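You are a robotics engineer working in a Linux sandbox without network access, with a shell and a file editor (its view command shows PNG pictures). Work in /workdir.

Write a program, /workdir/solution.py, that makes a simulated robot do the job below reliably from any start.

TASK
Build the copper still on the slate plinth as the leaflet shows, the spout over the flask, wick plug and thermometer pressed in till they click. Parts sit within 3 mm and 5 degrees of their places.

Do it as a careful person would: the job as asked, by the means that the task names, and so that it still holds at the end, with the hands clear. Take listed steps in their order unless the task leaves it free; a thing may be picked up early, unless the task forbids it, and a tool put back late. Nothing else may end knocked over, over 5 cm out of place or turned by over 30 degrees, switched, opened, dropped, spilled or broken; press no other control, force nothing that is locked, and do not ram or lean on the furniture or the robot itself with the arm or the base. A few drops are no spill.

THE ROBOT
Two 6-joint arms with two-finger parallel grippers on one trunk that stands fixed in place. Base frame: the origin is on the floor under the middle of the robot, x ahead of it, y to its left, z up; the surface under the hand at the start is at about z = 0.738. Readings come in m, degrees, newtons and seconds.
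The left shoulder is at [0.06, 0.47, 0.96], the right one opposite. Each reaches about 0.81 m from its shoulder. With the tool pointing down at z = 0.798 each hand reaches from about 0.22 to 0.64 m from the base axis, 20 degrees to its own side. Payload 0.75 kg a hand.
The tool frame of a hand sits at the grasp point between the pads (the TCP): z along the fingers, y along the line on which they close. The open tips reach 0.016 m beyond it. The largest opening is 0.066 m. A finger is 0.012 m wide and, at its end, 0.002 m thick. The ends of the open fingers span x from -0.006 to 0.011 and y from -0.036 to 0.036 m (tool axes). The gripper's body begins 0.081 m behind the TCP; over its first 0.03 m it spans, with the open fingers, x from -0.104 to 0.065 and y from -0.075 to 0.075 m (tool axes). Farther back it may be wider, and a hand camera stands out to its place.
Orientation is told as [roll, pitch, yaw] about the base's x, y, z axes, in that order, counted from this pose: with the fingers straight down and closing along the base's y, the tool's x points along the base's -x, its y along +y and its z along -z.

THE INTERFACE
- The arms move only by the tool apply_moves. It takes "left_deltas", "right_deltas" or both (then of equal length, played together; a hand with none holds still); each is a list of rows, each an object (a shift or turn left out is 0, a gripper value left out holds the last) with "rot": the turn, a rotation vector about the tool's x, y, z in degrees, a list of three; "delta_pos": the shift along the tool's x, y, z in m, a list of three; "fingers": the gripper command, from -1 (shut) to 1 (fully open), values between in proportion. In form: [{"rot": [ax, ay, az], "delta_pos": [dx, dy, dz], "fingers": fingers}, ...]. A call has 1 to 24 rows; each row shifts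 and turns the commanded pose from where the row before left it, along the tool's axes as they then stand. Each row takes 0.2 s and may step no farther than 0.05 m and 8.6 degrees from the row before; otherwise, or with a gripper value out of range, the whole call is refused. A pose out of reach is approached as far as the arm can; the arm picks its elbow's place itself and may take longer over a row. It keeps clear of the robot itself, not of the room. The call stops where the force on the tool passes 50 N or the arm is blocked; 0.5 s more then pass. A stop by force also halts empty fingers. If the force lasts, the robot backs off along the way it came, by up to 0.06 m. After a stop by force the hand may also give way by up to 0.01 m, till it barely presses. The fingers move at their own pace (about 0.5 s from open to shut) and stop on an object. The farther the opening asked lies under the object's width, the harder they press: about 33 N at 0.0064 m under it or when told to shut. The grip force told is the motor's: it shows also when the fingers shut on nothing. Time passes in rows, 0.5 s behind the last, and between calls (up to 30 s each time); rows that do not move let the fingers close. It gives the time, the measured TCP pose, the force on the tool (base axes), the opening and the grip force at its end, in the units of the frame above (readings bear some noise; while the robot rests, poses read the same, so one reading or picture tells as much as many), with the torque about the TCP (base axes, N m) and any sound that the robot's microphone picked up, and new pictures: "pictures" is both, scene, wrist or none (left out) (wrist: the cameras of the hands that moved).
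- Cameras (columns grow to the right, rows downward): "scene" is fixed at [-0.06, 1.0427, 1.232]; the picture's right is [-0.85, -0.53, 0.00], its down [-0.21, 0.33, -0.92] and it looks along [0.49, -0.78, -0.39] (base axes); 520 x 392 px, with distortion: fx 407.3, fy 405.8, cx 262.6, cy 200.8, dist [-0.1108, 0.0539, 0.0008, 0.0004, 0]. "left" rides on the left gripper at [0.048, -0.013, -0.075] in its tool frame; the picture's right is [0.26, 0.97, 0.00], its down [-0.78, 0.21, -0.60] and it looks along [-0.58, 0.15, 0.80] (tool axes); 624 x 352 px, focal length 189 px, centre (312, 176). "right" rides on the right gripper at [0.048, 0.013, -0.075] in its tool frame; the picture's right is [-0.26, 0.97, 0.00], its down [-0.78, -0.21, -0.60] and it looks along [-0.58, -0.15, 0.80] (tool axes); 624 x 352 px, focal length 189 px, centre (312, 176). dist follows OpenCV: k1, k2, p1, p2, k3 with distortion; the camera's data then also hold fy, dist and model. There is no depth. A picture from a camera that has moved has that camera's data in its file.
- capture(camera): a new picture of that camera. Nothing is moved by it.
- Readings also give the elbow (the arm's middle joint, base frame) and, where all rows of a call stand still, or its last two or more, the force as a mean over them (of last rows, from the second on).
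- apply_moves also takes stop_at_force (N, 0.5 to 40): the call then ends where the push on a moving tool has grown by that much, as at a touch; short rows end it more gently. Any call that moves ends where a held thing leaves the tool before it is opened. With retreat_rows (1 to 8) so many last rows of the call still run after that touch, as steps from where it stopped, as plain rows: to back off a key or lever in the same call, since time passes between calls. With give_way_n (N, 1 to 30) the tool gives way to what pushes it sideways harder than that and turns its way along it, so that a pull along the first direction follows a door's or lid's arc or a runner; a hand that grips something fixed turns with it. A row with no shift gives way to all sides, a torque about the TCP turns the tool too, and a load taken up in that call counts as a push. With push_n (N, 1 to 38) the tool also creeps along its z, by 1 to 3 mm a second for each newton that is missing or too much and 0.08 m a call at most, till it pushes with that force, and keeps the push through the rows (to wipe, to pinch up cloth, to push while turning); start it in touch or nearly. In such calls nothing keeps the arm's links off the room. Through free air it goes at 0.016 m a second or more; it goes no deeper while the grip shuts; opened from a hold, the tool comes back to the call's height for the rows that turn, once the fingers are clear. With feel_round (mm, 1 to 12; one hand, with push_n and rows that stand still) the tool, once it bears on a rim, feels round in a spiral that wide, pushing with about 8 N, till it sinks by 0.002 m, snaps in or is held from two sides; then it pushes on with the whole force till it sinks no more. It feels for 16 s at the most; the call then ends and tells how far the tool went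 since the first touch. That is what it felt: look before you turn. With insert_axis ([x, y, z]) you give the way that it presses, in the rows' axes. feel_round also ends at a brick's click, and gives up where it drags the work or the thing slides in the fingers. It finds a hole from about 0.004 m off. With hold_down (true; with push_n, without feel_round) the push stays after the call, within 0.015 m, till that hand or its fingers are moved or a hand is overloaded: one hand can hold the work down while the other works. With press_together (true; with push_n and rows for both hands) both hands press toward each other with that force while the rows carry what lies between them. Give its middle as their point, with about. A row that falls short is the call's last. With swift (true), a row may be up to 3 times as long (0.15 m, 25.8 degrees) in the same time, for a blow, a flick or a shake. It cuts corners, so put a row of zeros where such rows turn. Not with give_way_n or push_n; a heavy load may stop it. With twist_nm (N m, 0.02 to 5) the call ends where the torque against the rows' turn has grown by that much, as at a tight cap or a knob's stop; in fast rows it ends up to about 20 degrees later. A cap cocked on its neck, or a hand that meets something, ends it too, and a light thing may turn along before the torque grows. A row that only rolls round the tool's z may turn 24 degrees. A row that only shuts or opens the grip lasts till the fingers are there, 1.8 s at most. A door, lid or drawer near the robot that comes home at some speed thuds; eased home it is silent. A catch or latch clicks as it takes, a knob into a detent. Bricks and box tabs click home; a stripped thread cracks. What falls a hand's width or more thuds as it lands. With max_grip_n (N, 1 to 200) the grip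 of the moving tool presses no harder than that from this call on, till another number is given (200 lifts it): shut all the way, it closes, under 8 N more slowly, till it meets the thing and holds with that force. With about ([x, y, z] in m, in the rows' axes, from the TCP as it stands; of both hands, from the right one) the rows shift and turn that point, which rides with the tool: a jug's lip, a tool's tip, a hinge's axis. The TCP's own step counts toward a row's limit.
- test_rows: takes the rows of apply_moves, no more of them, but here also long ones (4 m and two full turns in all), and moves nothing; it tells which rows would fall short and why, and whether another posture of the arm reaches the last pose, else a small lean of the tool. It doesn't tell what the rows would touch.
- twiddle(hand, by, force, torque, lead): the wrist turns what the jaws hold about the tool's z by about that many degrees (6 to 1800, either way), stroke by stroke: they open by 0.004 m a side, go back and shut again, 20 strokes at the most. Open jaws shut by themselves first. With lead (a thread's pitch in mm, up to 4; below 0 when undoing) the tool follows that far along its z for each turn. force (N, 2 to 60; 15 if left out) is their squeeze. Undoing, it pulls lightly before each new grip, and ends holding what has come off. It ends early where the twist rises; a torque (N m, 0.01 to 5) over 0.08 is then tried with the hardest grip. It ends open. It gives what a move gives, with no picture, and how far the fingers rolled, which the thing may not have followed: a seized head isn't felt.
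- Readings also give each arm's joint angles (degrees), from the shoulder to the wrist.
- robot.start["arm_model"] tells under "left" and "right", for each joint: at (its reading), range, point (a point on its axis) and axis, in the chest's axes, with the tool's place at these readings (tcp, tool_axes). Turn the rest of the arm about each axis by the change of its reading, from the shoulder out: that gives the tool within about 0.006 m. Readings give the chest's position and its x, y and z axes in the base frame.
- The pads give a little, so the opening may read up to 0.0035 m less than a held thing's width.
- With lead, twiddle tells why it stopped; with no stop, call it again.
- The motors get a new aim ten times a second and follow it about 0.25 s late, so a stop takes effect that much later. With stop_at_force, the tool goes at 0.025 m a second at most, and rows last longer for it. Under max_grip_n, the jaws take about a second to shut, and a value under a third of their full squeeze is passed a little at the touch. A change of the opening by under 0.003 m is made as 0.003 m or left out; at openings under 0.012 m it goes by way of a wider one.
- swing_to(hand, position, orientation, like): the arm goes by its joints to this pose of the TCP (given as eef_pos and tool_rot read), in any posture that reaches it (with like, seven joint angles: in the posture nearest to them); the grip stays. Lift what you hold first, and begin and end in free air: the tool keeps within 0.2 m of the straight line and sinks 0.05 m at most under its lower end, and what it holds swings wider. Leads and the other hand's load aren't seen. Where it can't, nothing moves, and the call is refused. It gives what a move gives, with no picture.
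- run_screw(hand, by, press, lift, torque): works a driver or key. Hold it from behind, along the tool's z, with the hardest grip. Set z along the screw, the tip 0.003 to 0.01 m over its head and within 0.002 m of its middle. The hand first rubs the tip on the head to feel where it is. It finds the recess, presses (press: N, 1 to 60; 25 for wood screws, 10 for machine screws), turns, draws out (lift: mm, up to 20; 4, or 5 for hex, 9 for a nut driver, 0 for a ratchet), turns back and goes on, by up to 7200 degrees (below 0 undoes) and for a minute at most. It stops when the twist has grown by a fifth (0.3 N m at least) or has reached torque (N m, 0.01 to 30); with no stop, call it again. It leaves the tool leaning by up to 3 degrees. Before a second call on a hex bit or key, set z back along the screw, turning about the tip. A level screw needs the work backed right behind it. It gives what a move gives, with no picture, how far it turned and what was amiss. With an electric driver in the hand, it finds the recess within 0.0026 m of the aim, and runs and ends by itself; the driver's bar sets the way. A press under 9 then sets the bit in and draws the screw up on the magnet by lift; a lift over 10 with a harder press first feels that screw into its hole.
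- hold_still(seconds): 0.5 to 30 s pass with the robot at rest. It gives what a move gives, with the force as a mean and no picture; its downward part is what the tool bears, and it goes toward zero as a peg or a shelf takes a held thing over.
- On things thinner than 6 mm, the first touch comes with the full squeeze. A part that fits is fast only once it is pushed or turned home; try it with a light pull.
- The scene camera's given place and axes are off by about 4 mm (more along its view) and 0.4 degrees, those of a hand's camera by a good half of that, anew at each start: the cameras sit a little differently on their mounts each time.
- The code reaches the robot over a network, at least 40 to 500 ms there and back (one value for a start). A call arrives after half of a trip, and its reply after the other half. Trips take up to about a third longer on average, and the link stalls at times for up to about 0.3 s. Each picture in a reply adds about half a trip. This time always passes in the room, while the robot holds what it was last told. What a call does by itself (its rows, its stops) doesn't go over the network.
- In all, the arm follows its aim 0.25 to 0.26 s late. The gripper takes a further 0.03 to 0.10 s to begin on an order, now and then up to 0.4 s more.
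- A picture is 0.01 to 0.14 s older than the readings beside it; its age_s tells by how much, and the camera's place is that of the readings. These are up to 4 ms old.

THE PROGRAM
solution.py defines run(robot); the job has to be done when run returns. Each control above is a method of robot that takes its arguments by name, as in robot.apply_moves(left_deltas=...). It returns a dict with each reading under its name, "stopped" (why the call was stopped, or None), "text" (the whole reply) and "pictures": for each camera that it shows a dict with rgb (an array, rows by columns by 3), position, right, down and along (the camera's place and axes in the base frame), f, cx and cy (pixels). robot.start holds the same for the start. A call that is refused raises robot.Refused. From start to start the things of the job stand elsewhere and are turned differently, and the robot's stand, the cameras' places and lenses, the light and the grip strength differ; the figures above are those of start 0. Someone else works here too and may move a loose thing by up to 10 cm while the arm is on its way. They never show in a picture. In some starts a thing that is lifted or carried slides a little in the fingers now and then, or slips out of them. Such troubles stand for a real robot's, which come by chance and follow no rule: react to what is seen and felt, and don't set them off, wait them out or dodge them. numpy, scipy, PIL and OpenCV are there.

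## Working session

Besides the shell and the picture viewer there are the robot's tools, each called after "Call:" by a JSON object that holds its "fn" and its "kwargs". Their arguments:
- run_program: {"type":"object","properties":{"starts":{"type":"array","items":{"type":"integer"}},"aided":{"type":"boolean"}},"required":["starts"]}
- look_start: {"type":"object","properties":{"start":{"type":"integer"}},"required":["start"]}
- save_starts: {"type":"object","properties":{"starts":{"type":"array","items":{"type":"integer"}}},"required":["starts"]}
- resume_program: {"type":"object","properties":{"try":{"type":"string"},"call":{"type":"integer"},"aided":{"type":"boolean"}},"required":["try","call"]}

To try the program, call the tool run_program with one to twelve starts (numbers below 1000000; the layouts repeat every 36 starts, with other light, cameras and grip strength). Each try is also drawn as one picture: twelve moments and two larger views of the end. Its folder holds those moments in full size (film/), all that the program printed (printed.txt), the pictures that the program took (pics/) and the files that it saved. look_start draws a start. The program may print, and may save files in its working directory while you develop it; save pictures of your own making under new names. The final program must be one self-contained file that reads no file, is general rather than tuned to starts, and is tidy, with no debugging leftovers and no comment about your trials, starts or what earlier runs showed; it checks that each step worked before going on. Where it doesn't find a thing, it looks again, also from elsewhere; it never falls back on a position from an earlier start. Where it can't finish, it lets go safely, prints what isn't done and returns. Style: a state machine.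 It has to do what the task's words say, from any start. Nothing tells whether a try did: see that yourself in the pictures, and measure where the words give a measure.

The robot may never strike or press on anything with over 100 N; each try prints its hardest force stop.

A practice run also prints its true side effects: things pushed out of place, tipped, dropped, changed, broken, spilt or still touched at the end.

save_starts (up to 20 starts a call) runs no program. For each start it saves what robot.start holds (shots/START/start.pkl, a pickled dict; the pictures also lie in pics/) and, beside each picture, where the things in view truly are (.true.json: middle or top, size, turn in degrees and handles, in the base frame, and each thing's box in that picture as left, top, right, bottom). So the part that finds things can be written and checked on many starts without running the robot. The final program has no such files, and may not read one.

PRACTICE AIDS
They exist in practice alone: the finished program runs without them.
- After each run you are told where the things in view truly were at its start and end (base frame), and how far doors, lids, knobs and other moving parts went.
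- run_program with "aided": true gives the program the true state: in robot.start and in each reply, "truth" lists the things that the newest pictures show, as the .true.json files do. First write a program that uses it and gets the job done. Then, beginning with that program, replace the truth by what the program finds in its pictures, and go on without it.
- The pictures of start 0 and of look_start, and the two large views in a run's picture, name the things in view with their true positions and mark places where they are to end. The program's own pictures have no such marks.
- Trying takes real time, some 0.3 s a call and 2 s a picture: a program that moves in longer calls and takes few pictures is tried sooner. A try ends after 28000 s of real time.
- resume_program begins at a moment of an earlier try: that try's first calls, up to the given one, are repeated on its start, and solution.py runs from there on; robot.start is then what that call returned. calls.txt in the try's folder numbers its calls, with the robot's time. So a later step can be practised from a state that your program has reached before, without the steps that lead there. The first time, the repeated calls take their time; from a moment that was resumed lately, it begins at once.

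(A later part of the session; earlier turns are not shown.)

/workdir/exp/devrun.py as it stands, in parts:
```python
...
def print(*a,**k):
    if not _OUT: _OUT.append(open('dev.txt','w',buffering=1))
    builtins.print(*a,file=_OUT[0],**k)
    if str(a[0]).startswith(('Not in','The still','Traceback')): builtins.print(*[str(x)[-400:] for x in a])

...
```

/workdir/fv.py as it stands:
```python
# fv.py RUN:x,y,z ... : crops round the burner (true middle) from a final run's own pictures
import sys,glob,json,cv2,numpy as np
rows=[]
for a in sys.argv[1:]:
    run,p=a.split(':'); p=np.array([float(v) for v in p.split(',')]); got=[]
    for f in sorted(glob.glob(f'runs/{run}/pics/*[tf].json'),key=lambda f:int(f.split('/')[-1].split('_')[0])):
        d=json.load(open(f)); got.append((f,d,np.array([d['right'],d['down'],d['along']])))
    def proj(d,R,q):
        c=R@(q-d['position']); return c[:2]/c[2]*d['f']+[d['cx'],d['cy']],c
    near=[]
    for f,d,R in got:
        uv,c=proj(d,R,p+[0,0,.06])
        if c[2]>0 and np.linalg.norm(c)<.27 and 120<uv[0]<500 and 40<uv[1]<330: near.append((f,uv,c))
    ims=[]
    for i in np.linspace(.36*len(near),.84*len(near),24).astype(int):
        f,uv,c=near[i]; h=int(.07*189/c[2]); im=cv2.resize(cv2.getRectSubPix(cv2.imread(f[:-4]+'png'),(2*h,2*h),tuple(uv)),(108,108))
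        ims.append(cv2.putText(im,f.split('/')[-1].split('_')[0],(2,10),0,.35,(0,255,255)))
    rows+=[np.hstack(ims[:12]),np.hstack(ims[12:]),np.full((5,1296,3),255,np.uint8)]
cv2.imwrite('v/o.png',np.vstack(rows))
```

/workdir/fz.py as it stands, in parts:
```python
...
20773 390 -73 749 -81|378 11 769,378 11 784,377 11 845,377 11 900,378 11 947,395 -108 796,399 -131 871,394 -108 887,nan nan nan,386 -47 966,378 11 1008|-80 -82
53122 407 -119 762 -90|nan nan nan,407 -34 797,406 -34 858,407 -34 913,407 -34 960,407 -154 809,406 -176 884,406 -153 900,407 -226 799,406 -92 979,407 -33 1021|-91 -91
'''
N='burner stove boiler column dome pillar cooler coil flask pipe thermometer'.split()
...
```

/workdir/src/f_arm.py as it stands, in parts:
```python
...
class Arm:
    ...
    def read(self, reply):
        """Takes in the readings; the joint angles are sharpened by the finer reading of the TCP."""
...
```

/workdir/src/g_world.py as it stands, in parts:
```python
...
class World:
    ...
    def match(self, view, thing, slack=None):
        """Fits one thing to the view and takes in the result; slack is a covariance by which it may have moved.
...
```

Call:
{"fn": "run_program", "kwargs": {"starts": [17263,18604,23223,34072,57461]}}

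```text
start 17263: the program ran to its end; ended at 2035 s after 1280 calls; force stops 0; side effects: none; picture: runs/090_start17263/film.png
truly, at the start (base frame, m): slate plinth middle [0.618, -0.115, 0.75], turned 30.0 degrees; brass burner middle [0.364, -0.053, 0.751], turned 179.0 degrees; black stove ring middle [0.407, 0.203, 0.766], turned -91.0 degrees; copper boiler middle [0.511, 0.185, 0.777], turned -107.0 degrees; brass sieve middle [0.397, 0.068, 0.754], turned -129.0 degrees; copper column middle [0.655, 0.15, 0.762], turned 169.0 degrees; onion dome middle [0.488, 0.302, 0.769], turned 57.0 degrees; wooden pillar middle [0.371, -0.241, 0.778], turned -104.0 degrees; copper cooler middle [0.348, -0.37, 0.778], turned -11.0 degrees; cooling coil middle [0.326, -0.467, 0.784], turned 12.0 degrees; receiving flask middle [0.687, -0.376, 0.768], turned -167.0 degrees; swan neck pipe middle [0.557, -0.39, 0.79], turned -92.0 degrees; wick plug middle [0.668, -0.288, 0.746], turned 101.0 degrees; round thermometer middle [0.42, -0.518, 0.75], turned -116.0 degrees; pipe holder middle [0.532, -0.39, 0.77], turned -92.0 degrees
truly, at the end (base frame, m): slate plinth middle [0.581, -0.14, 0.75], turned 7.0 degrees; brass burner middle [0.496, -0.151, 0.771], turned 160.0 degrees; black stove ring middle [0.498, -0.151, 0.786], turned -130.0 degrees; copper boiler middle [0.498, -0.15, 0.847], turned -152.0 degrees; copper column middle [0.497, -0.15, 0.902], turned 88.0 degrees; onion dome middle [0.497, -0.15, 0.949], turned 2.0 degrees; wooden pillar middle [0.616, -0.136, 0.798], turned -178.0 degrees; copper cooler middle [0.637, -0.133, 0.872], turned 7.0 degrees; cooling coil middle [0.616, -0.135, 0.889], turned -21.0 degrees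; receiving flask middle [0.689, -0.127, 0.788], turned -177.0 degrees; swan neck pipe middle [0.555, -0.143, 0.968], turned 8.0 degrees; round thermometer middle [0.497, -0.151, 1.009], turned -162.0 degrees; black hand wheel middle [0.427, 0.447, 0.753], turned -94.0 degrees; knurled spindle middle [0.511, 0.434, 0.787], turned -94.0 degrees; peg board middle [0.472, 0.512, 0.763], turned -94.0 degrees; brass spacer middle [0.517, 0.508, 0.767], turned -94.0 degrees
trouble: the column has swung between the fingers
trouble: the column has swung between the fingers
trouble: the column is not where it was
The still is built.

start 18604: the program ran to its end; ended at 2135 s after 1080 calls; force stops 0; side effects: none; picture: runs/090_start18604/film.png
truly, at the start (base frame, m): slate plinth middle [0.648, -0.176, 0.761], turned 142.0 degrees; brass burner middle [0.422, -0.198, 0.761], turned 125.0 degrees; black stove ring middle [0.436, -0.055, 0.776], turned -7.0 degrees; copper boiler middle [0.495, 0.079, 0.787], turned -149.0 degrees; brass sieve middle [0.347, -0.016, 0.765], turned 53.0 degrees; copper column middle [0.403, 0.204, 0.772], turned -99.0 degrees; onion dome middle [0.613, 0.051, 0.779], turned 2.0 degrees; wooden pillar middle [0.378, -0.499, 0.788], turned 74.0 degrees; copper cooler middle [0.309, -0.398, 0.789], turned -177.0 degrees; cooling coil middle [0.349, -0.175, 0.794], turned -96.0 degrees; receiving flask middle [0.457, -0.402, 0.778], turned -21.0 degrees; swan neck pipe middle [0.645, -0.433, 0.8], turned -95.0 degrees; wick plug middle [0.289, -0.245, 0.757], turned -134.0 degrees; round thermometer middle [0.437, -0.31, 0.761], turned -107.0 degrees; pipe holder middle [0.62, -0.432, 0.78], turned -95.0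 degrees
truly, at the end (base frame, m): slate plinth middle [0.627, -0.188, 0.761], turned 132.0 degrees; brass burner middle [0.682, -0.252, 0.781], turned 23.0 degrees; black stove ring middle [0.683, -0.252, 0.796], turned -35.0 degrees; copper boiler middle [0.683, -0.251, 0.857], turned -177.0 degrees; copper column middle [0.684, -0.251, 0.912], turned -134.0 degrees; onion dome middle [0.684, -0.25, 0.959], turned 3.0 degrees; wooden pillar middle [0.604, -0.162, 0.808], turned -132.0 degrees; copper cooler middle [0.589, -0.145, 0.883], turned 131.0 degrees; cooling coil middle [0.604, -0.162, 0.9], turned -51.0 degrees; receiving flask middle [0.556, -0.108, 0.798], turned 4.0 degrees; swan neck pipe middle [0.645, -0.206, 0.978], turned 132.0 degrees; round thermometer middle [0.684, -0.25, 1.02], turned -27.0 degrees; black hand wheel middle [0.397, 0.401, 0.763], turned -93.0 degrees; knurled spindle middle [0.481, 0.39, 0.798], turned -93.0 degrees; brass spacer middle [0.485, 0.465, 0.778], turned -93.0 degrees; peg board middle [0.44, 0.467, 0.773], turned -93.0 degrees
The still is built.

start 23223: the program ran to its end; ended at 1779 s after 952 calls; force stops 0; side effects: none; picture: runs/090_start23223/film.png
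truly, at the start (base frame, m): slate plinth middle [0.627, -0.101, 0.748], turned 12.0 degrees; brass burner middle [0.564, 0.164, 0.749], turned 154.0 degrees; black stove ring middle [0.382, -0.036, 0.764], turned -109.0 degrees; copper boiler middle [0.486, 0.277, 0.775], turned 123.0 degrees; brass sieve middle [0.304, 0.08, 0.752], turned 146.0 degrees; copper column middle [0.443, 0.131, 0.76], turned -9.0 degrees; onion dome middle [0.325, 0.228, 0.767], turned 170.0 degrees; wooden pillar middle [0.378, -0.273, 0.776], turned -18.0 degrees; copper cooler middle [0.289, -0.425, 0.776], turned -119.0 degrees; cooling coil middle [0.387, -0.133, 0.782], turned 47.0 degrees; receiving flask middle [0.408, -0.371, 0.766], turned -174.0 degrees; swan neck pipe middle [0.569, -0.349, 0.788], turned -64.0 degrees; wick plug middle [0.55, -0.466, 0.752], turned 78.0 degrees; round thermometer middle [0.415, -0.486, 0.748], turned -60.0 degrees; pipe holder middle [0.546, -0.361, 0.768], turned -64.0 degrees; knurled spindle middle [0.433, 0.476, 0.785], turned -91.0 degrees
truly, at the end (base frame, m): slate plinth middle [0.592, -0.125, 0.748], turned -14.0 degrees; brass burner middle [0.51, -0.104, 0.769], turned 101.0 degrees; black stove ring middle [0.509, -0.104, 0.784], turned -122.0 degrees; copper boiler middle [0.509, -0.104, 0.845], turned 162.0 degrees; copper column middle [0.509, -0.104, 0.9], turned 40.0 degrees; onion dome middle [0.509, -0.105, 0.947], turned -126.0 degrees; wooden pillar middle [0.625, -0.134, 0.796], turned 55.0 degrees; copper cooler middle [0.647, -0.139, 0.87], turned -14.0 degrees; cooling coil middle [0.625, -0.135, 0.887], turned -14.0 degrees; receiving flask middle [0.697, -0.152, 0.786], turned 110.0 degrees; swan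 neck pipe middle [0.567, -0.12, 0.966], turned -14.0 degrees; round thermometer middle [0.509, -0.105, 1.008], turned 71.0 degrees; knurled spindle middle [0.433, 0.476, 0.785], turned -91.0 degrees; black hand wheel middle [0.348, 0.484, 0.751], turned -91.0 degrees; black thumb nut middle [0.349, 0.562, 0.752], turned -91.0 degrees; brass spacer middle [0.434, 0.551, 0.765], turned -91.0 degrees
The still is built.

start 34072: the program ran to its end; ended at 1497 s after 906 calls; force stops 0; side effects: none; picture: runs/090_start34072/film.png
truly, at the start (base frame, m): slate plinth middle [0.478, -0.062, 0.756], turned 172.0 degrees; brass burner middle [0.366, 0.101, 0.756], turned 3.0 degrees; black stove ring middle [0.536, 0.133, 0.771], turned 40.0 degrees; copper boiler middle [0.372, 0.188, 0.782], turned 8.0 degrees; brass sieve middle [0.264, -0.112, 0.76], turned -5.0 degrees; copper column middle [0.516, 0.275, 0.767], turned -155.0 degrees; onion dome middle [0.298, 0.346, 0.774], turned 85.0 degrees; wooden pillar middle [0.446, -0.258, 0.783], turned 40.0 degrees; copper cooler middle [0.25, -0.462, 0.784], turned -93.0 degrees; cooling coil middle [0.235, -0.354, 0.789], turned -131.0 degrees; receiving flask middle [0.238, -0.255, 0.773], turned 11.0 degrees; swan neck pipe middle [0.476, -0.434, 0.795], turned -97.0 degrees; wick plug middle [0.386, -0.395, 0.752], turned 154.0 degrees; round thermometer middle [0.564, -0.342, 0.756], turned 6.0 degrees; pipe holder middle [0.451, -0.432, 0.775], turned -97.0 degrees
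truly, at the end (base frame, m): slate plinth middle [0.478, -0.062, 0.756], turned 172.0 degrees; brass burner middle [0.562, -0.074, 0.776], turned -20.0 degrees; black stove ring middle [0.562, -0.073, 0.791], turned 5.0 degrees; copper boiler middle [0.562, -0.072, 0.852], turned 6.0 degrees; copper column middle [0.563, -0.072, 0.907], turned -105.0 degrees; onion dome middle [0.563, -0.071, 0.954], turned -41.0 degrees; wooden pillar middle [0.443, -0.058, 0.803], turned 59.0 degrees; copper cooler middle [0.42, -0.056, 0.878], turned 173.0 degrees; cooling coil middle [0.443, -0.058, 0.894], turned 124.0 degrees; receiving flask middle [0.371, -0.048, 0.793], turned 15.0 degrees; swan neck pipe middle [0.503, -0.065, 0.973], turned 174.0 degrees; wick plug middle [0.562, -0.074, 0.795], turned -154.0 degrees; round thermometer middle [0.562, -0.072, 1.015], turned -38.0 degrees; knurled spindle middle [0.402, 0.451, 0.793], turned -93.0 degrees; black hand wheel middle [0.318, 0.462, 0.758], turned -93.0 degrees; black thumb nut middle [0.322, 0.54, 0.759], turned -93.0 degrees
The still is built.

start 57461: the program ran to its end; ended at 1332 s after 905 calls; force stops 0; side effects: none; picture: runs/090_start57461/film.png
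truly, at the start (base frame, m): slate plinth middle [0.516, -0.037, 0.762], turned -97.0 degrees; brass burner middle [0.357, 0.086, 0.762], turned -143.0 degrees; black stove ring middle [0.365, 0.232, 0.777], turned -30.0 degrees; copper boiler middle [0.518, 0.4, 0.788], turned -162.0 degrees; brass sieve middle [0.311, -0.05, 0.766], turned -84.0 degrees; copper column middle [0.287, 0.323, 0.773], turned -7.0 degrees; onion dome middle [0.347, 0.438, 0.78], turned 0.0 degrees; wooden pillar middle [0.261, -0.244, 0.789], turned 154.0 degrees; copper cooler middle [0.223, -0.356, 0.79], turned -93.0 degrees; cooling coil middle [0.394, -0.031, 0.795], turned -95.0 degrees; receiving flask middle [0.318, -0.326, 0.78], turned -164.0 degrees; swan neck pipe middle [0.457, -0.341, 0.801], turned -96.0 degrees; wick plug middle [0.585, -0.325, 0.758], turned 116.0 degrees; round thermometer middle [0.387, -0.454, 0.764], turned 173.0 degrees; knurled spindle middle [0.377, 0.532, 0.799], turned -91.0 degrees; leaflet middle [0.684, 0.387, 0.881], turned -91.0 degrees
truly, at the end (base frame, m): slate plinth middle [0.517, -0.038, 0.762], turned -97.0 degrees; brass burner middle [0.527, 0.046, 0.782], turned -133.0 degrees; black stove ring middle [0.528, 0.047, 0.797], turned 16.0 degrees; copper boiler middle [0.528, 0.047, 0.858], turned 172.0 degrees; copper column middle [0.528, 0.048, 0.913], turned 80.0 degrees; onion dome middle [0.528, 0.048, 0.96], turned -149.0 degrees; wooden pillar middle [0.512, -0.072, 0.809], turned 148.0 degrees; copper cooler middle [0.509, -0.094, 0.884], turned -98.0 degrees; cooling coil middle [0.512, -0.072, 0.901], turned -110.0 degrees; receiving flask middle [0.504, -0.144, 0.8], turned -156.0 degrees; swan neck pipe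 middle [0.52, -0.011, 0.979], turned -98.0 degrees; round thermometer middle [0.528, 0.047, 1.021], turned -120.0 degrees; knurled spindle middle [0.377, 0.532, 0.799], turned -91.0 degrees; black hand wheel middle [0.292, 0.54, 0.764], turned -91.0 degrees; brass spacer middle [0.378, 0.607, 0.779], turned -91.0 degrees; black thumb nut middle [0.293, 0.618, 0.765], turned -91.0 degrees
truly, parts that move: light switch rocker turns from -7 (shut) to 7 (open) degrees: 7 at the start, 7 to 7 on the way, 7 at the end
The still is built.
```

View /workdir/v/o.png

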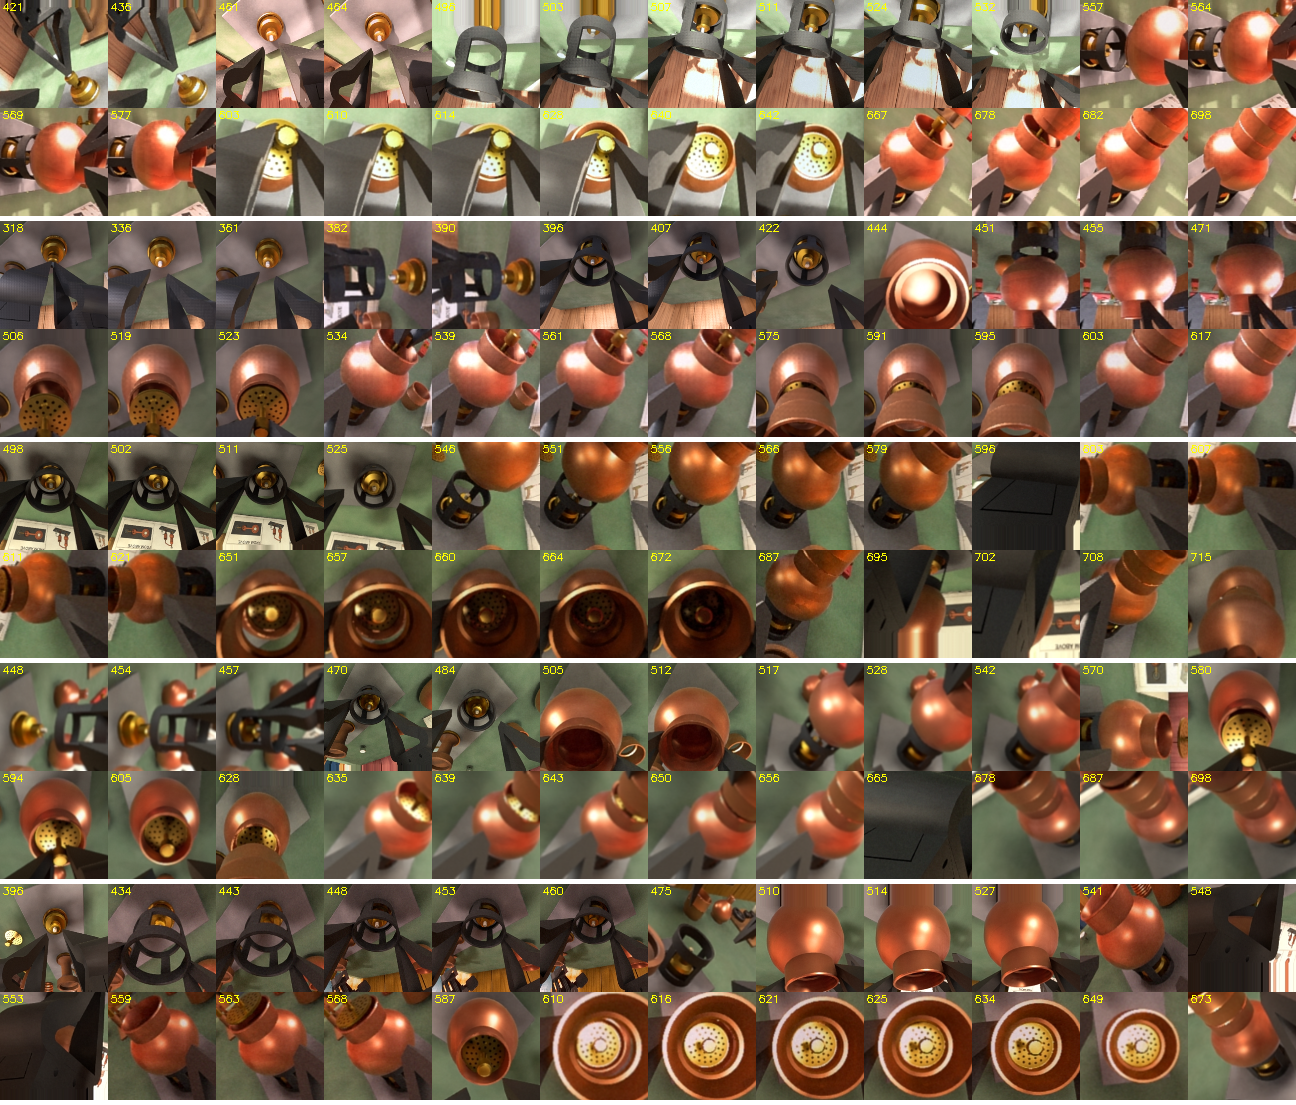

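```bash
cd /workdir && python - <<'EOF'
s=open('fz.py').read()
new='''17263 581 -140 750 7|496 -151 771,498 -151 786,498 -150 847,497 -150 902,497 -150 949,616 -136 798,637 -133 872,616 -135 889,689 -127 788,555 -143 968,497 -151 1009|7 8
18604 627 -188 761 132|682 -252 781,683 -252 796,683 -251 857,684 -251 912,684 -250 959,604 -162 808,589 -145 883,604 -162 900,556 -108 798,645 -206 978,684 -250 1020|131 132
23223 592 -125 748 -14|510 -104 769,509 -104 784,509 -104 845,509 -104 900,509 -105 947,625 -134 796,647 -139 870,625 -135 887,697 -152 786,567 -120 966,509 -105 1008|-14 -14
34072 478 -62 756 172|562 -74 776,562 -73 791,562 -72 852,563 -72 907,563 -71 954,443 -58 803,420 -56 878,443 -58 894,371 -48 793,503 -65 973,562 -72 1015|173 174
57461 517 -38 762 -97|527 46 782,528 47 797,528 47 858,528 48 913,528 48 960,512 -72 809,509 -94 884,512 -72 901,504 -144 800,520 -11 979,528 47 1021|-98 -98
'''
open('fz.py','w').write(s.replace("|-91 -91\n","|-91 -91\n"+new))
EOF
python fz.py | tail -5; sed "s#v/o.png#v/o2.png#" fv.py > fv2.py; python fv2.py 090_start17263:.496,-.151,.771 090_start18604:.682,-.252,.781 090_start23223:.51,-.104,.769 090_start34072:.562,-.074,.776 090_start57461:.527,.046,.782; for r in 088_start47073 087_start52235 090_start17263; do echo $r; ls runs/$r/pics | grep png | sed 's/_left.png/l/; s/_right.png/r/' | sort -n | tr '\n' ' ' | cut -c1-3200 | python -c "
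import sys,re
t=sys.stdin.read().split(); t=[x for x in t if re.match(r'\d+[lr]$',x)]
print('surveys at',[t[i] for i in range(1,len(t)-16) if all(x[-1]=='l' for x in t[i:i+8]) and int(t[i+15][:-1])-int(t[i][:-1])<36 and int(t[i][:-1])-int(t[i-1][:-1])>2])"; done
```

```text
17263 worst 1.6 mm stove turns [0.0, 1.0]
18604 worst 2.1 mm burner turns [-1.0, 0.0]
23223 worst 1.9 mm coil turns [0.0, 0.0]
34072 worst 3.0 mm dome turns [1.0, 2.0]
57461 worst 1.8 mm column turns [-1.0, -1.0]
088_start47073
surveys at ['319l', '825l', '828l', '1648l']
087_start52235
surveys at ['452l', '737l']
090_start17263
surveys at ['766l', '828l']
```

```bash
cd /workdir && cmp solution.py old/final_ctx20.py && echo same; python -m py_compile solution.py && echo compiles; wc -l solution.py; grep -nE "open\(|pickle|imwrite|\.save\(|truth|np\.load" solution.py | head; ls -la v/o2.png
```

```text
same
compiles
2800 solution.py
-rw-r--r-- 1 agent agent 2408227 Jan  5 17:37 v/o2.png
```

View /workdir/v/o2.png

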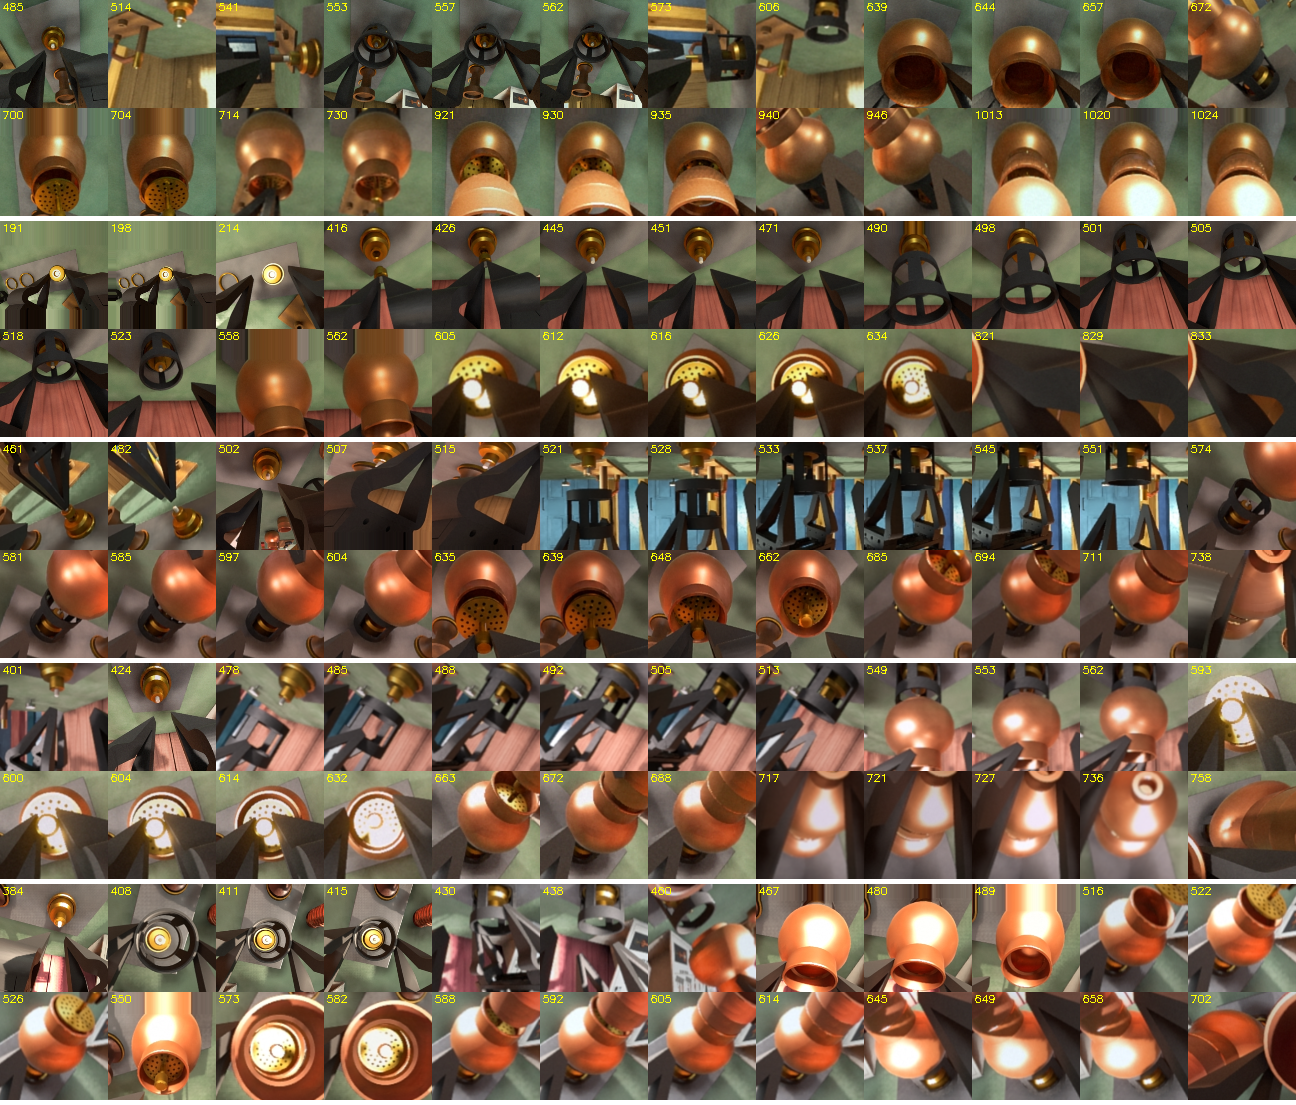

